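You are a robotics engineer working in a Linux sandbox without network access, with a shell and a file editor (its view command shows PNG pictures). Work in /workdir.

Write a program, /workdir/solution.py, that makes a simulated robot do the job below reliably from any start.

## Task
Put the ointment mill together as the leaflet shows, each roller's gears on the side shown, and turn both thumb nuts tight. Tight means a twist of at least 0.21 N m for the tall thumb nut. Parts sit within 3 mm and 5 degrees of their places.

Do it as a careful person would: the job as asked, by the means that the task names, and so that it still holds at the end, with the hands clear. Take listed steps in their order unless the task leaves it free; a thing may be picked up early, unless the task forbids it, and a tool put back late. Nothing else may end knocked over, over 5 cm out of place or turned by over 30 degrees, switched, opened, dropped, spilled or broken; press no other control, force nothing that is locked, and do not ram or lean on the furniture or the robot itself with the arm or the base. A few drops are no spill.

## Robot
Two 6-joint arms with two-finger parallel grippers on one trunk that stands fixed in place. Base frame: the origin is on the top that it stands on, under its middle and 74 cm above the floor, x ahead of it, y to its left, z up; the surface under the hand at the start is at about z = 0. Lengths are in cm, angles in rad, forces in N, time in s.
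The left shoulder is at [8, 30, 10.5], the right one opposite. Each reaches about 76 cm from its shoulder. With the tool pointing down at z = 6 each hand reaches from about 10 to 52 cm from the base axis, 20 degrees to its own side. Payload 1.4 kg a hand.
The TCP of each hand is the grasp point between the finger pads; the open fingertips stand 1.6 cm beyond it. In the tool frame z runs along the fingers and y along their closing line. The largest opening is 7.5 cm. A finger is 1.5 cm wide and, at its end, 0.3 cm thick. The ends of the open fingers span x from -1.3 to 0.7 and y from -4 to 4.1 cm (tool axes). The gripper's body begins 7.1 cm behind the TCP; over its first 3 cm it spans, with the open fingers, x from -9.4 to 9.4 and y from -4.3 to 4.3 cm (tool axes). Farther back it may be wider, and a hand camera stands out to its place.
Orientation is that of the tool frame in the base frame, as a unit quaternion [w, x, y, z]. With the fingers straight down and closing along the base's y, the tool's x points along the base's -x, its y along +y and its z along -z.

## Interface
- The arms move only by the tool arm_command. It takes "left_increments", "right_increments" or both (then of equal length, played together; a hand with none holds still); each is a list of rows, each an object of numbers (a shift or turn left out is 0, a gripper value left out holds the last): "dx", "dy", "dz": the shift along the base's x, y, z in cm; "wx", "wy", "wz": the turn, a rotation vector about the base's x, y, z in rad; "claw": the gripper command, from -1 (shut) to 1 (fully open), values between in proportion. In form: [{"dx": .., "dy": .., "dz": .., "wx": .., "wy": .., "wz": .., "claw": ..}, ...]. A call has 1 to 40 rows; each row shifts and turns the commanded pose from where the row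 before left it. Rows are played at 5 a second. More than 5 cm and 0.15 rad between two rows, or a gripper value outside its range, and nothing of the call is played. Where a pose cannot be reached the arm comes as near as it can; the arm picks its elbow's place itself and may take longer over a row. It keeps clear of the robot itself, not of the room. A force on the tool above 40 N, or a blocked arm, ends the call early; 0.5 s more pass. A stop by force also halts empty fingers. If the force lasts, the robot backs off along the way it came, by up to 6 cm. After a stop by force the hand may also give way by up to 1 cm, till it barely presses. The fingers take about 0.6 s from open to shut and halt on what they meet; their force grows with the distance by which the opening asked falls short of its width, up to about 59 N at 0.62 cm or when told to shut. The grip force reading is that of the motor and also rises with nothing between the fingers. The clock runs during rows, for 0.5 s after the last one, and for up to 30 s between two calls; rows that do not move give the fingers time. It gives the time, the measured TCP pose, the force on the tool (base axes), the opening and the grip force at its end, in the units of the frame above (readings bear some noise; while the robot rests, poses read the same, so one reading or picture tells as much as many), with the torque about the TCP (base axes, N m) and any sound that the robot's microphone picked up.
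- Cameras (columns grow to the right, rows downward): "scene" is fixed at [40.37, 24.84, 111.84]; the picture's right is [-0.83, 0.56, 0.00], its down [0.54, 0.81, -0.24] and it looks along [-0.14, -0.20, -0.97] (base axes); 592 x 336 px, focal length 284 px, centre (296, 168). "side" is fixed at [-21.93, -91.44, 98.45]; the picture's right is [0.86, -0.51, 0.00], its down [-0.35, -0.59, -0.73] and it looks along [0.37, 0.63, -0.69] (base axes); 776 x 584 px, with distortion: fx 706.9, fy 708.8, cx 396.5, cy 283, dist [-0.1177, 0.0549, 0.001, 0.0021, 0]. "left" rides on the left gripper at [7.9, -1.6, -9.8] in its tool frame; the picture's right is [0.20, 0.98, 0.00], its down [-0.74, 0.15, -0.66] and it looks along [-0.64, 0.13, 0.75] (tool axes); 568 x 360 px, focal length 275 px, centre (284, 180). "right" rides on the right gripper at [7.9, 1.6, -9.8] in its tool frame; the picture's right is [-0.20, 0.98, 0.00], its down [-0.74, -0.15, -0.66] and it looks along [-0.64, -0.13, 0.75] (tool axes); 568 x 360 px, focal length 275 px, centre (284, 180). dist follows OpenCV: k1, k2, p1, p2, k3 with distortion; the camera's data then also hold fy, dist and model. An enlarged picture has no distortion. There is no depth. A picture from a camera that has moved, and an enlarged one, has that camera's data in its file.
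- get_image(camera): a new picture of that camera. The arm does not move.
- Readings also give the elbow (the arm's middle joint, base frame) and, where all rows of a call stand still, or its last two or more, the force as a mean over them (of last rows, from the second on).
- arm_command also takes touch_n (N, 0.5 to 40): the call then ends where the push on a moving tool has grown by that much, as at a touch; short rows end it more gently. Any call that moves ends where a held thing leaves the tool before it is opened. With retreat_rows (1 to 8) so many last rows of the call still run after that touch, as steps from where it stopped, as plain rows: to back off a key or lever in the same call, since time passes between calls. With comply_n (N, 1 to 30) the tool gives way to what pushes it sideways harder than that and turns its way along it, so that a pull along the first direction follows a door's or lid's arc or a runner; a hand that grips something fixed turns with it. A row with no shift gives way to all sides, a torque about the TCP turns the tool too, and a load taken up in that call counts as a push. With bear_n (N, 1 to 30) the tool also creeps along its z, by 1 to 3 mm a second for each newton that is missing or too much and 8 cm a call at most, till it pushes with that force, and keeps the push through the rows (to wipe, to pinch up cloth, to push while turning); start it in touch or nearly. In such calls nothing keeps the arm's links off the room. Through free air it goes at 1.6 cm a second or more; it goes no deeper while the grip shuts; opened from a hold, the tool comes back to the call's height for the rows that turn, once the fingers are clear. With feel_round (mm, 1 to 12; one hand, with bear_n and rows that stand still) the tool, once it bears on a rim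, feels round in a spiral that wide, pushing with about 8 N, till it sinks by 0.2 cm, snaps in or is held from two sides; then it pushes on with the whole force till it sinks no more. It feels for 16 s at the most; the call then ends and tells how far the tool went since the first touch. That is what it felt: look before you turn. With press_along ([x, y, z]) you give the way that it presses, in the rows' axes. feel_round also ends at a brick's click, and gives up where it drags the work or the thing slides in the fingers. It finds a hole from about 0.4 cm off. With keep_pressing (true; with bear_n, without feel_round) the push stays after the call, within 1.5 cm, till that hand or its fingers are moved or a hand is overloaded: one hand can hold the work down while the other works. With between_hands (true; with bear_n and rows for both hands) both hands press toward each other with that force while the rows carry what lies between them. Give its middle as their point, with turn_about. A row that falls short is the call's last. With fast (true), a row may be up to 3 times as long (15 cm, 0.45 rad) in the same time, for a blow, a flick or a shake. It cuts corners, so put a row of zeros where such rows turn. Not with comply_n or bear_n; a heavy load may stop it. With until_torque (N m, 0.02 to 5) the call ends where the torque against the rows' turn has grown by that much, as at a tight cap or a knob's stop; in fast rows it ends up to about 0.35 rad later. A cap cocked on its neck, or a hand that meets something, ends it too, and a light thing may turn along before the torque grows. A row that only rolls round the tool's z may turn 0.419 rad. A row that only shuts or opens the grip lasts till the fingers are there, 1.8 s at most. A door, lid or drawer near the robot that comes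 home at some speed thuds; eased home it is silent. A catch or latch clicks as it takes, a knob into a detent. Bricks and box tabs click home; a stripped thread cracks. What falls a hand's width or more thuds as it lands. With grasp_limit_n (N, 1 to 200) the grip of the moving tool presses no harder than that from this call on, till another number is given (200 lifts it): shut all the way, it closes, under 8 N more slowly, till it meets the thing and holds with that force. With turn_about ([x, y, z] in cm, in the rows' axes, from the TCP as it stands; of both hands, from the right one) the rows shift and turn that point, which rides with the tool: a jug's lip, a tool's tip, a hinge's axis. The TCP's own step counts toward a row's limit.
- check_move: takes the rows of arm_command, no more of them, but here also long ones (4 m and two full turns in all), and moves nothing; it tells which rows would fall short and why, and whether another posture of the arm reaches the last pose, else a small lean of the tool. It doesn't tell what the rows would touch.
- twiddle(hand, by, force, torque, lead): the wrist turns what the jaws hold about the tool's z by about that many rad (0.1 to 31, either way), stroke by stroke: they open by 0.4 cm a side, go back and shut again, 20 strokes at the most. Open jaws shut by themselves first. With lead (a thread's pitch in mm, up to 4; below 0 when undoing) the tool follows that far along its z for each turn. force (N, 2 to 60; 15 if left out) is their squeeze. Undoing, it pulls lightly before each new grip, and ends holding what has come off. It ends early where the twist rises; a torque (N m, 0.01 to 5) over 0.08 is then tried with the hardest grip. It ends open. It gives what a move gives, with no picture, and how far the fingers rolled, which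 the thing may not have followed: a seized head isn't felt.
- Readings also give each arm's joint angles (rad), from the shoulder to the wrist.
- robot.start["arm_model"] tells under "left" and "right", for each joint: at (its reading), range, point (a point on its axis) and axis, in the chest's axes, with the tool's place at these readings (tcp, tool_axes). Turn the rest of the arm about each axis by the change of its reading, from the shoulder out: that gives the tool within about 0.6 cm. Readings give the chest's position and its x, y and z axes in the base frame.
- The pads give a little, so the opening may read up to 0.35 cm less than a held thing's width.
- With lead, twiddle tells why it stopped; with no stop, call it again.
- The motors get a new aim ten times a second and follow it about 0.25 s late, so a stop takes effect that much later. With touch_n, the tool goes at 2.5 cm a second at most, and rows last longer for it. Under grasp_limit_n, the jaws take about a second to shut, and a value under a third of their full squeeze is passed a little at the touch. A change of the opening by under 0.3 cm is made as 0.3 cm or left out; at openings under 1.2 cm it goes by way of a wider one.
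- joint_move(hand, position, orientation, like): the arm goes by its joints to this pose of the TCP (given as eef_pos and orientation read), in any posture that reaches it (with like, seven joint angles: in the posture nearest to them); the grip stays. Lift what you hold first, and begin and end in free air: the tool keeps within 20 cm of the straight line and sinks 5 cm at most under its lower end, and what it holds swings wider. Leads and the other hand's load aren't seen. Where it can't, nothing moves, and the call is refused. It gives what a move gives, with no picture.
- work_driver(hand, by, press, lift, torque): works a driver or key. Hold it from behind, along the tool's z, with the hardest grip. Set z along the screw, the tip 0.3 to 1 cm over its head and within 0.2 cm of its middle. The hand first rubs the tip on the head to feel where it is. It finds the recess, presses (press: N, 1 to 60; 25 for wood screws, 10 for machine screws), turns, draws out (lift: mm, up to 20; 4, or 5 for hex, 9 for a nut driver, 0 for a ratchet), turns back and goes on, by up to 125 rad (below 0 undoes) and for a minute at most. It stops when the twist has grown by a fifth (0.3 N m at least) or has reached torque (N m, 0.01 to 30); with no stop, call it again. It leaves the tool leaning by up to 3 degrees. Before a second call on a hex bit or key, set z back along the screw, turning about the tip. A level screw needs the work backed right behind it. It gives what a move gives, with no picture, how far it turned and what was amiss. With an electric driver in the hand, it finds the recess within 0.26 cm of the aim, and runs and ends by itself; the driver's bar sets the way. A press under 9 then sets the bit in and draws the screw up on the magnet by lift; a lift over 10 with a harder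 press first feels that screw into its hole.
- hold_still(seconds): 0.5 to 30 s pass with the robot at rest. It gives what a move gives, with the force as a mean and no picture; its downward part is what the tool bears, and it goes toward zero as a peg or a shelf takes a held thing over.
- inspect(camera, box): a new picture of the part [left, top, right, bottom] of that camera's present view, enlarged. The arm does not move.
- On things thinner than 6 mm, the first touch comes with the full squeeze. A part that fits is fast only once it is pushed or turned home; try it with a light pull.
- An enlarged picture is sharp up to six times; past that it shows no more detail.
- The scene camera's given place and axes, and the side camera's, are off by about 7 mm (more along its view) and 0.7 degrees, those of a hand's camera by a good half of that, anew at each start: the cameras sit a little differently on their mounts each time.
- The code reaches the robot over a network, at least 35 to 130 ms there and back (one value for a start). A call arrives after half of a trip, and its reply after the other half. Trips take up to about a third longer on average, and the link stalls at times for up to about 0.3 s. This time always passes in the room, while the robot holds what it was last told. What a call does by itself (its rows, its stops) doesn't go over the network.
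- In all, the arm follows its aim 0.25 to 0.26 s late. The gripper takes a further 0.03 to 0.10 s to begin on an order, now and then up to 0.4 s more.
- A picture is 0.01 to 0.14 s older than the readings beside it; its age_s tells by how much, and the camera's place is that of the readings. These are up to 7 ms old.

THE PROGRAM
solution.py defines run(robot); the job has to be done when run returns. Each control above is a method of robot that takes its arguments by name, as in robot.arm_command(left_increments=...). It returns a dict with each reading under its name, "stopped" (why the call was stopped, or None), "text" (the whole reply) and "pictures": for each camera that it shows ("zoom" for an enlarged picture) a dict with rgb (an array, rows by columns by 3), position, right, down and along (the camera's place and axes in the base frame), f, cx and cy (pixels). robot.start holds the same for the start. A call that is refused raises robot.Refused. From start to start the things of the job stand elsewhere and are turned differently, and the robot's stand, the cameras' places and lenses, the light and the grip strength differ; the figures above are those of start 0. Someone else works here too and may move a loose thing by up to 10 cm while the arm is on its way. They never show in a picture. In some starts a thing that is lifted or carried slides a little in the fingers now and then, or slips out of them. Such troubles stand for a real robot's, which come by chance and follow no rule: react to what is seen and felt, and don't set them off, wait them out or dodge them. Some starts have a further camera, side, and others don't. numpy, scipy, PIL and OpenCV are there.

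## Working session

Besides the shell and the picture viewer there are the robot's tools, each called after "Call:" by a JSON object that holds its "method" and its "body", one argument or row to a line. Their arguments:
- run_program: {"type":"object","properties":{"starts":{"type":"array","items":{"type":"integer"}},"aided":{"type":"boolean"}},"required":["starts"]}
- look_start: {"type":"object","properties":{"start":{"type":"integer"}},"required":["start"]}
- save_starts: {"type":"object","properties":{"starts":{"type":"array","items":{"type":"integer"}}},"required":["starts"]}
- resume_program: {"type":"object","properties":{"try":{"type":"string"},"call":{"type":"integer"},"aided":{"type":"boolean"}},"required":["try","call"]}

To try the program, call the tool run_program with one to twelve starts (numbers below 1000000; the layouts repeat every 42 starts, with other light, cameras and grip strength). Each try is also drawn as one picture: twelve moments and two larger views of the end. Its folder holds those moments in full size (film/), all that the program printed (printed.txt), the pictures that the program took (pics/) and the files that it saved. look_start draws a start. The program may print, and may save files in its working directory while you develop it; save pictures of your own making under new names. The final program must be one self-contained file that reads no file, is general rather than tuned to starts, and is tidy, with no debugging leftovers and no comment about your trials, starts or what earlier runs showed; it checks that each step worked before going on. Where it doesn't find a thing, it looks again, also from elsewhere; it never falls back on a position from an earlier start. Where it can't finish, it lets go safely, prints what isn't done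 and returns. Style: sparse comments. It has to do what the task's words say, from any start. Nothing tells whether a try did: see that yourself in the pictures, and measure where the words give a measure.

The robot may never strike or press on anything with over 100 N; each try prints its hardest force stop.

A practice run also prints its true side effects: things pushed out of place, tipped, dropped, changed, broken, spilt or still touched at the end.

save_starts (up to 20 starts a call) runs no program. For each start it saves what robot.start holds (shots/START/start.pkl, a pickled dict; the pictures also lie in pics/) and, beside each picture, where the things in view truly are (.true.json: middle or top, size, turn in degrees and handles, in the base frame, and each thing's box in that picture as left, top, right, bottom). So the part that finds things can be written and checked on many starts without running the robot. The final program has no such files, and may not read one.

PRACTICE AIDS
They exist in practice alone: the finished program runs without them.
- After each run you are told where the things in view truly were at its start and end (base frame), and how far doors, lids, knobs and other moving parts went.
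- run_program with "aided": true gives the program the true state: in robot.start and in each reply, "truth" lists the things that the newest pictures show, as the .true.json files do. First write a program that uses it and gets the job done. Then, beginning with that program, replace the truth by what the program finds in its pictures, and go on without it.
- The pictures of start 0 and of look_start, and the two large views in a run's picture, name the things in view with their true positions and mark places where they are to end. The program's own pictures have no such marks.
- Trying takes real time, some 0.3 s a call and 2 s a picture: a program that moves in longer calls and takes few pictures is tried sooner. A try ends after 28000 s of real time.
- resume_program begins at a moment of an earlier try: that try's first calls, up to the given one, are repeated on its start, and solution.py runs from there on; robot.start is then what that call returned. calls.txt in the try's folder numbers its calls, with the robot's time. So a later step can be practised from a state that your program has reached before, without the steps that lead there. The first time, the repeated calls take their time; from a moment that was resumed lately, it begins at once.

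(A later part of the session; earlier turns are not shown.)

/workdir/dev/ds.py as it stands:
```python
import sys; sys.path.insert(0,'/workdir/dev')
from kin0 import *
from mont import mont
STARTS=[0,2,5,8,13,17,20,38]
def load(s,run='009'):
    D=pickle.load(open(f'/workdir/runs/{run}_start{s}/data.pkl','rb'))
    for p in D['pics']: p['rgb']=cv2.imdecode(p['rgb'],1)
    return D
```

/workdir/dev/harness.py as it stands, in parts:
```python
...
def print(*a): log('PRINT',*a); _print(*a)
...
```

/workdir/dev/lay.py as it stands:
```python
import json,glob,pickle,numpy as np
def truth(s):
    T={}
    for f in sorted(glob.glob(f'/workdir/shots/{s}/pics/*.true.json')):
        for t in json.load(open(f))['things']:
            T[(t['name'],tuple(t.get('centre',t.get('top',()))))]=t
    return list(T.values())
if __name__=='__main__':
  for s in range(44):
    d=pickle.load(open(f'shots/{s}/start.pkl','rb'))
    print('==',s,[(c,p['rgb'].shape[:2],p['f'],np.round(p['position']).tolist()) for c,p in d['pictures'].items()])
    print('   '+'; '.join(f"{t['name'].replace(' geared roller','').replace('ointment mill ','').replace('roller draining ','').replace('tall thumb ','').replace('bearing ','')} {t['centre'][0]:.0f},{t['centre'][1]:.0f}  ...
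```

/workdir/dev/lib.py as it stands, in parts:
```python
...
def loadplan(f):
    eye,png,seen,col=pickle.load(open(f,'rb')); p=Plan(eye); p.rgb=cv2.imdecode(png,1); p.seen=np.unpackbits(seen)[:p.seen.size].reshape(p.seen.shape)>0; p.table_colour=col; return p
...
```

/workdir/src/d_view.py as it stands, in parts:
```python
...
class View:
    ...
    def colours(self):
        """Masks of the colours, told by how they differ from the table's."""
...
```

View /workdir/dev/m.png

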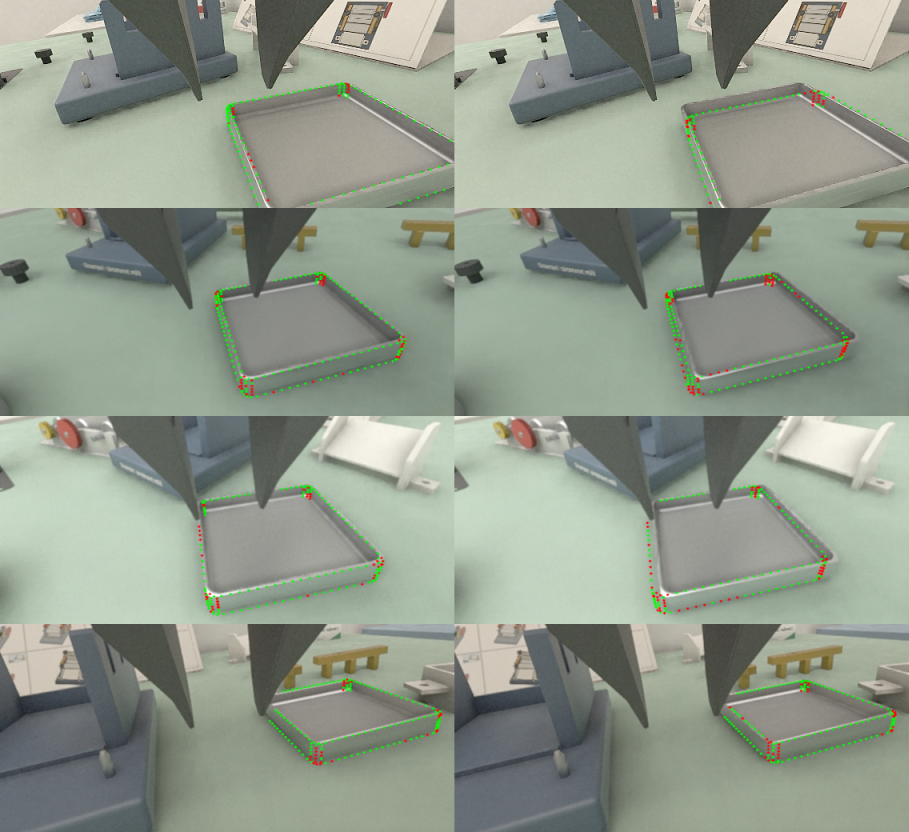

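```bash
cd /workdir && W=150 ./lg 25 138 "CHECKPOINT 0" "grips" | sed '/CHECKPOINT 1/q' | tail -32 | head -24; for d in runs/02[45]_*; do echo -n "${d##*start} "; sed -n '/CHECKPOINT 0/,/CHECKPOINT 1/p' $d/log.txt | grep MOVE | tail -1 | cut -d' ' -f5-12 | tr '\n' ' '; sed -n '/CHECKPOINT 0/,/CHECKPOINT 1/p' $d/log.txt | tac | sed '/ dip /q' | tac | grep follow | head -1 | grep -o "err [^]]*]"; done
```

```text
251#96 fit v26 drip pan q40 n20 p81 [0.01 0.02 0.04] [4 -1 2]
251#96 fit v26 drip pan q54 n16 p95 [0. 0.51 0.21] [-242 -6 4]
251#96 load [1.66 0.26 3.47] TRUE [1.7 -0.2 4.3] yaw -90 tilt 1 mine-true [-0.1 0.7 0.1] y2 F [3. 4. 3.]
260#97 jiggle [0.02 0.7 ] [0.16 -0.07 0.03] [-16 0 0 7 29 13]
262#99 fit v27 frame q74 n344 [0.12 -0.08 -0. ] [-2 0 -5]
262#99 fit v27 drip pan q40 n14 p89 [-0. 0. -0.] [-2 -1 -1]
262#99 fit v27 drip pan q59 n17 p95 [0.04 -0.41 0.13] [-60 6 5]
262#99 load [1.68 -0.18 3.53] TRUE [1.7 -0.2 4.2] yaw -90 tilt 2 mine-true [0. 0.3 0.2] y2 F [-1. -1. 1.]
271#100 jiggle [0.02 1.1 ] [0.01 0.37 -0.04] [4 0 0 -16 3 -12]
272#102 fit v28 frame q74 n349 [-0.07 0.03 -0.03] [1 0 0]
272#102 fit v28 drip pan q53 n18 p89 [0. 0. -0.01] [-2 1 0]
272#102 fit v28 drip pan q58 n16 p89 [0.01 0.03 -0.04] [1 5 -1]
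272#102 load [1.82 0.09 3.54] TRUE [1.8 0. 4.2] yaw -91 tilt 2 mine-true [0. 0.4 0.2] y1 F [0. -1. 2.]
278#103 follow r 19 [26.7 4.2 6.6] err [-0.9 1.56 2.46] [34 -33 -45 28 13 -18] w 0.26
279#105 fit v29 frame q53 n322 [0.14 0.17 -0.04] [-1 -9 -13]
279#105 fit v29 drip pan q0 n2 p19 [0. -0. 0.] [0 0 0]
279#105 fit v29 drip pan q0 n4 p60 [-0.31 3.13 -0.96] [-315 -56 52]
279#105 load [2.06 1.6 5.83] TRUE [2.1 0.2 5.5] yaw -90 tilt 2 mine-true [-0.1 1.4 1.2] y4 F [-2. 9. 12.]
282#106 follow r 11 [26.6 4. 6.7] err [-1.57 1.36 2.53] [42 -50 -25 28 18 -25] w 0.26
284#108 fit v30 frame q59 n321 [0.15 0.02 -0.02] [-7 10 8]
284#108 fit v30 drip pan q0 n9 p48 [0. 0. 0.] [0 0 0]
284#108 fit v30 drip pan q0 n4 p60 [0.05 0.81 -1.73] [-362 -9 -41]
284#108 load [2.01 1.56 5.87] TRUE [2.1 0.2 5.5] yaw -90 tilt 2 mine-true [-0.2 1.4 1.3] y3 F [-7. 4. 10.]
285#109 claw (1.73,) 1.74 [1.48 0.36 -0.18]
101 right grip [-6.2 -1.6 2.1] [0.2 0.34 -0.92] err [-0.24 0.04 0.35]
80 left grip [-6. -0.8 2.1] [0. -0.5 -0.87] err [-0.03 -0.32 0.1 ]
86 right grip [-6. 0.8 2.1] [0. 0.5 -0.87] err [-0.08 0.78 1.53]
88 right grip [-6. -1.6 2.1] [0. 0.34 -0.94] err [0.07 0.2 0.26]
89 right grip [-6. -1.6 2.1] [0. 0.34 -0.94] err [0.07 0.54 0.27]
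94 right grip [-6. 0.8 2.1] [0. 0.5 -0.87] err [-0.08 0.32 0.33]
95 right grip [-6.2 -2.8 2.2] [0.2 0.17 -0.97] err [-0.15 -0.05 0.28]
97 right grip [-6. 0.8 2.1] [0. 0.5 -0.87] err [-0.02 0.5 0.32]
126 right grip [-5.9 -1.6 2.1] [-0. 0.34 -0.94] err [-0. 0.16 0.45]
127 right grip [-5.9 0.8 2.1] [0. 0.5 -0.87] err [0.07 0.34 0.45]
129 right grip [-5.9 -2.8 2.2] [0. 0.17 -0.98] err [-0.05 -0.01 0.43]
132 right grip [-5.9 -2.8 2.2] [0. 0.17 -0.98] err [-0.05 0.13 0.43]
133 right grip [-5.9 -1.6 2.1] [-0. 0.34 -0.94] err [-0.02 -0.18 0.53]
134 right grip [-5.9 0.8 2.1] [0. 0.5 -0.87] err [-0.16 0.33 0.57]
135 right grip [-5.9 -1.6 2.1] [0. 0.34 -0.94] err [-0.15 0.05 0.49]
138 right grip [-5.9 -2.8 2.2] [0. 0.17 -0.98] err [-0.1 -0.01 0.24]
140 right grip [-5.9 -1.6 2.1] [0. 0.34 -0.94] err [-0.18 -0.01 0.22]
141 right grip [-5.9 -2.8 2.2] [0. 0.17 -0.98] err [-0.12 0.07 0.51]
142 left grip [-6.1 2.8 2.2] [0.2 -0.17 -0.97] err [0.02 0.02 0.4 ]
144 right grip [-5.9 -1.6 2.1] [0. 0.34 -0.94] err [0.1 0.19 0.34]
```

```bash
cd /workdir && python3 - <<'E'
exec(open('/workdir/dev/lib.py').read())
p=loadplan('/workdir/runs/025_start138/plan004.pkl'); im=p.rgb[...,::-1].copy(); m=im.copy(); m[p.colours['green']]=(0,0,255)
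print(p.table_colour,p.eye)
cv2.imwrite('/workdir/dev/m.png',np.vstack([im[50:450,100:1100],m[50:450,100:1100]]))
E
```

```text
[108. 128. 109.] [-22.41 -54.98  86.8 ]
```

View /workdir/dev/m.png

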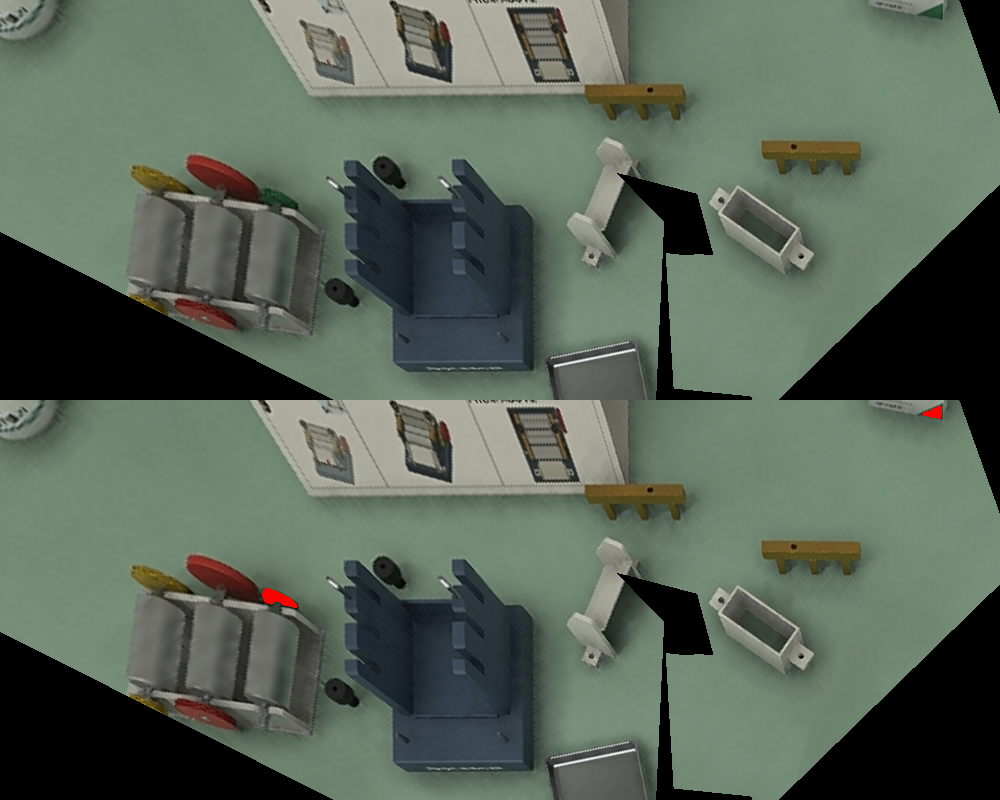

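```bash
cd /workdir && ls start0/pics shots/0/pics; python3 -c "
import json
d=json.load(open('shots/0/pics/000_scene.true.json'))
d=d if isinstance(d,list) else d.get('things',d)
for u in d:
    if 'pan' in str(u.get('name')) or 'frame' in str(u.get('name')): print(u)
" | cut -c1-900; head -c 600 start0/pics/000_scene.json
```

```text
shots/0/pics:
000_left.json
000_left.png
000_left.true.json
000_right.json
000_right.png
000_right.true.json
000_scene.json
000_scene.png
000_scene.true.json
000_side.json
000_side.png
000_side.true.json

start0/pics:
000_left.json
000_left.png
000_right.json
000_right.png
000_scene.json
000_scene.png
000_side.json
000_side.png
{'name': 'drip pan', 'centre': [16.4, -15.5, 0.9], 'size': [10.6, 12.2, 1.8], 'yaw': -34.0, 'tilt': 0, 'foot_top_z': [0.0, 1.8], 'box': [280, 110, 306, 139]}
{'name': 'ointment mill frame', 'centre': [30.4, 5.0, 7.2], 'size': [17.0, 20.2, 14.3], 'yaw': -90.0, 'tilt': 0, 'foot_top_z': [0.0, 14.3], 'box': [259, 151, 325, 214]}
{"position": [40.37, 24.84, 111.84], "right": [-0.8312, 0.556, 0.0], "down": [0.5394, 0.8063, -0.243], "along": [-0.1351, -0.202, -0.97], "f": 283.8, "cx": 296.0, "cy": 168.0, "age_s": 0.049}
```

View /workdir/start0/pics/000_side.png

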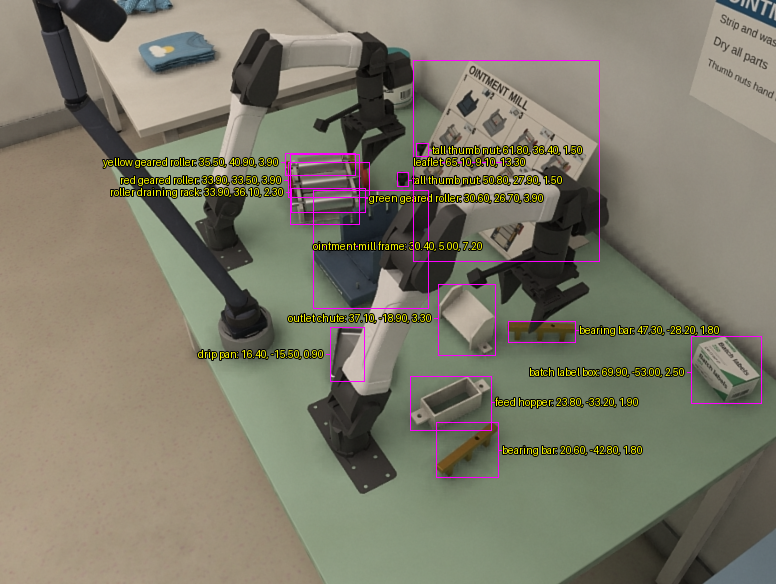

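```bash
cd /workdir && grep -h "CHECK drip pan True" runs/0[12]*/log.txt | grep -o "TRUE.*mine-true [^]]*]" | sed 's/ tilt 0//; s/mine-true/e/; s/TRUE //; s/ 3.9//' | tr '\n' ';'; echo; grep -h "load" runs/02[45]*/log.txt | grep -o "TRUE \[2\.[5-9] [-0-9.]* [34]\.[0-9]*\]" | sort | uniq -c; ls runs/025_start141/v03[0-9].jpg; grep -B3 "CHECK drip" runs/025_start141/log.txt | cut -c1-100
```

```text
[2.5 0.1] yaw 90 e [-0. -0. -0.];[2.5 -0.2] yaw -90 e [-0. 0.2 -0. ];[2.3 0.] yaw 89 e [-0. 0. 0.];[2.5 0.2] yaw -90 e [-0. -0.2 -0. ];[2.5 -0.2] yaw -90 e [-0. 0.2 -0. ];[2.5 -0.2] yaw -90 e [-0.1 0.1 -0. ];[2.4 0.1] yaw -90 e [0.2 -0.1 -0. ];[2.5 -0.2] yaw -90 e [-0. 0.2 -0.1];[2.5 -0.2] yaw 90 e [-0. 0.1 -0. ];[2.4 -0.2] yaw 90 e [0. 0.2 -0. ];[2.5 -0.1] yaw -90 e [-0.4 0.1 0. ];[2.5 -0.1] yaw -90 e [-0. 0.1 0. ];[2.3 0.] yaw -92 e [0.2 -0. 0. ];[2.5 0.3] yaw 91 e [-0. -0.3 0. ];[2.5 -0.2] yaw -90 e [-0.1 0.1 0. ];[2.4 -0.2] yaw -90 e [0. 0.3 0. ];[2.5 -0.2] yaw -90 e [-0. 0.3 0. ];[2.4 -0.2] yaw 90 e [0. 0.2 0. ];[2.4 -0.2] yaw 90 e [0. 0.2 0. ];[2.2 0.1] yaw 90 e [0.2 -0.1 0. ];[2.5 0.] yaw 90 e [-0.1 0.1 0. ];[2.1 0.2] yaw 90 e [0.3 -0.2 0. ];[2.4 0.2] yaw -90 e [0. -0.1 0. ];[2.5 0.2] yaw -90 e [-0. -0.2 0. ];[2.5 -0.1] yaw 90 e [-0.1 0.2 0. ];[2.4 0.1] yaw 90 e [0.1 -0.1 0. ];[2.1 0.2] yaw -90 e [0.3 -0.1 0. ];[2.4 0.] yaw -89 e [0.1 0.1 0. ];[2.3 -0.1] yaw 91 e [0.1 0. 0. ];[2.5 0.1] yaw -90 e [-0. -0. 0.];[2.5 -0.1] yaw -90 e [-0.1 0.1 0. ];
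      1 TRUE [2.5 -0.1 3.9]
      1 TRUE [2.5 -0.1 4.1]
      1 TRUE [2.5 -0.2 4.1]
      2 TRUE [2.5 -0.2 4.2]
      1 TRUE [2.5 -0.2 4.5]
      1 TRUE [2.5 -0.2 4.6]
      1 TRUE [2.5 0.1 4.7]
      1 TRUE [2.5 0.2 4.5]
runs/025_start141/v030.jpg
runs/025_start141/v031.jpg
runs/025_start141/v032.jpg
runs/025_start141/v033.jpg
runs/025_start141/v034.jpg
runs/025_start141/v035.jpg
runs/025_start141/v036.jpg
runs/025_start141/v037.jpg
runs/025_start141/v038.jpg
runs/025_start141/v039.jpg
360#142 follow r 7 [25.8 -19.3 10.7] err [-0.26 -0.14 -0.17] [0 -6 11 1 1 5] w 1.75
362#144 fit v37 frame q77 n524 [0.03 0.15 0.01] [7 2 2]
362#144 fit v37 drip pan q78 n54 p98 [-0.17 0.03 -0.01] [-14 -18 -20]
362#144 CHECK drip pan True looks 1 TRUE [2.3 -0.1 3.9] yaw 91 tilt 0 mine-true [0.1 0. 0. ] myaw -2
```

```bash
cd /workdir && ls runs | head -30 | tr '\n' ' '; ls dev | tr '\n' ' '; ls; ls keep 2>/dev/null | head; df -h . | tail -1
```

```text
002_start1 005_start0 006_start0 006_start1 006_start5 007_start0 008_start3 009_start0 009_start13 009_start17 009_start2 009_start20 009_start38 009_start5 009_start8 010_start0 010_start28 011_start1 011_start2 012_start1 012_start6 013_start1 014_start0 014_start13 014_start20 014_start38 015_start32 016_start0 016_start13 016_start3 a1.py a10.py a11.py a2.py a3.py a4.py a5.py a6.py a7.py a8.py a9.py ba.py ds.py e1.py e2.py e3.py e4.py e5.py e6.py e7.py e8.py ed.py eng.py g1.py g2.py harness.py he.pkl he.py he2.py he3.py he4.py k0.py kin0.py lay.py lib.py m.png m1.py m2.png m2.py mont.py n1.py old_geom.py p.py pf.py pf2.py pf3.py t1.py t10.py t11.py t12.py t13.py t14.py t15.py t16.py t17.py t2.py t3.py t4.py t5.py t6.py t7.py t8.py t9.py tt.py v1.py v2.py v3.py w1.py w2.py x1.py x2.py x3.py __pycache__
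dev
lg
mk.sh
pics
runs
shots
sm
solution.py
src
start0
tr
/dev/vda        252G   12G   70G  14% /
```

```bash
cd /workdir && ls runs/002_start1 runs/002_start1/pics | head -40 | tr '\n' ' '; ls pics | head -20 | tr '\n' ' '; ls runs/005_start0/pics | grep zoom | head -5
```

```text
runs/002_start1: pics  runs/002_start1/pics: 000_left.json 000_left.png 000_right.json 000_right.png 000_scene.json 000_scene.png 000_side.json 000_side.png 002_zoom.json
002_zoom.png
003_zoom.json
003_zoom.png
004_zoom.json
```

```bash
cd /workdir && for s in 127 133 141 142 144 126; do echo "== $s"; grep -E "TWIST|STOPPED|CHECKPOINT [89]" runs/025_start$s/log.txt | grep -vE "TWIST False 1 0.(0|1[0-6]).* (15\.[0-9]|14\.[89])\]" | sed -E 's/^[0-9]+#[0-9]+ //; s/TWIST //; s/TRUE \[[^ ]* +[^ ]* +([0-9.]*) *\] yaw (-?[0-9]*).*/\1 y\2/; s/STOPPED stopped in (row [0-9]*).*/STOP \1/; s/ cpu.*//; s/False/F/; s/True/T/; s/ z [0-9.]*//' | tr '\n' ';'; echo; done
```

```text
== 127
F 1 0.1 15. y51;F 1 0.13 15. y-97;F 1 0.14 15. y114;F 1 0.14 14.7 y78;F 1 0.12 14.7 y-73;F 1 0.13 14.7 y134;T 1 0.51 14.6 y59;T 1 0.66 14.6 y58;CHECKPOINT 8;F 1 0.1 15.2 y-46;F 1 0.1 15.2 y166;F 1 0.1 15.1 y-135;F 1 0.14 15. y71;F 1 0.11 15. y-80;F 1 0.12 15. y131;F 1 0.12 14.7 y99;F 1 0.09 14.7 y-45;F 1 0.07 14.7 y170;STOP row 23;T 2 0.55 14.6 y76;T 1 0.54 14.6 y76;CHECKPOINT 9;
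== 133
F 1 0.11 15. y14;F 1 0.14 15. y-122;F 1 0.13 14.7 y2;F 1 0.13 14.7 y-136;T 5 0.51 14.6 y98;T 1 0.57 14.6 y97;CHECKPOINT 8;F 1 0.1 15.1 y174;F 1 0.07 15. y165;F 1 0.08 15. y42;F 1 0.12 15. y-81;F 1 0.1 14.9 y150;F 1 0.1 14.9 y18;F 1 0.1 14.7 y122;F 1 0.08 14.7 y-1;F 1 0.09 14.7 y-123;F 2 0.18 14.6 y172;STOP row 19;T 5 0.48 14.6 y171;T 2 0.6 14.6 y170;CHECKPOINT 9;
== 141
F 1 0.1 15.1 y-148;F 1 0.16 15. y-90;F 1 0.13 15. y118;F 1 0.08 15. y-37;F 1 0.1 14.8 y-129;F 1 0.08 14.7 y-76;F 1 0.1 14.7 y141;F 1 0.13 14.7 y-2;T 1 0.75 14.6 y-98;F 2 0.18 14.6 y-98;T 1 0.75 14.6 y-99;F 4 0.14 14.6 y-100;STOP row 13;T 1 0.73 14.6 y-101;T 1 0.48 14.6 y-101;CHECKPOINT 8;F 1 0.1 15.1 y-151;F 1 0.15 15. y-105;F 1 0.11 15. y103;F 1 0.08 14.7 y-119;F 1 0.08 14.7 y87;T 2 0.52 14.6 y-54;T 1 0.64 14.6 y-57;CHECKPOINT 9;
== 142
F 1 0.1 15.2 y-3;F 1 0.1 15.1 y-155;F 1 0.07 15. y-98;F 1 0.12 15. y110;F 1 0.05 15. y-41;F 1 0.1 14.9 y14;F 1 0.12 14.7 y-78;F 1 0.08 14.7 y129;F 1 0.12 14.7 y-22;T 3 0.68 14.6 y-94;T 1 0.71 14.6 y-95;CHECKPOINT 8;F 1 0.09 15. y71;F 1 0.06 15. y-72;F 1 0.09 15. y144;F 1 0.09 14.7 y4;F 1 0.09 14.7 y-139;F 1 0.16 14.7 y78;STOP row 19;T 1 0.54 14.6 y36;T 1 0.68 14.6 y36;CHECKPOINT 9;
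== 144
F 1 0.1 15.2 y107;F 1 0.04 15. y39;F 1 0.1 15. y-100;F 1 0.09 15. y121;F 1 0.1 14.7 y6;F 1 0.1 14.7 y-133;F 1 0.07 14.7 y89;STOP row 21;T 1 0.56 14.6 y18;T 1 0.61 14.6 y16;CHECKPOINT 8;F 1 0.14 15. y94;F 1 0.11 15. y-30;F 1 0.14 15. y-144;F 1 0.1 14.8 y-7;F 1 0.1 14.8 y-129;F 1 0.11 14.7 y109;F 1 0.11 14.7 y-5;F 1 0.13 14.7 y-128;T 1 0.53 14.6 y144;T 1 0.62 14.6 y143;CHECKPOINT 9;
== 126
F 1 0.1 15.2 y179;F 1 0.1 15. y-138;F 1 0.11 15. y92;F 1 0.07 14.7 y-115;F 1 0.1 14.7 y113;F 1 0.13 14.7 y-20;T 2 0.58 14.6 y-78;T 1 0.69 14.6 y-81;CHECKPOINT 8;F 1 0.1 15.1 y-153;F 1 0.11 15. y93;F 1 0.13 15. y-27;F 1 0.11 15. y-142;F 1 0.1 14.9 y-128;F 1 0.08 14.7 y122;F 1 0.1 14.7 y6;F 1 0.14 14.7 y-110;T 1 0.56 14.6 y159;T 1 0.59 14.6 y159;CHECKPOINT 9;
```

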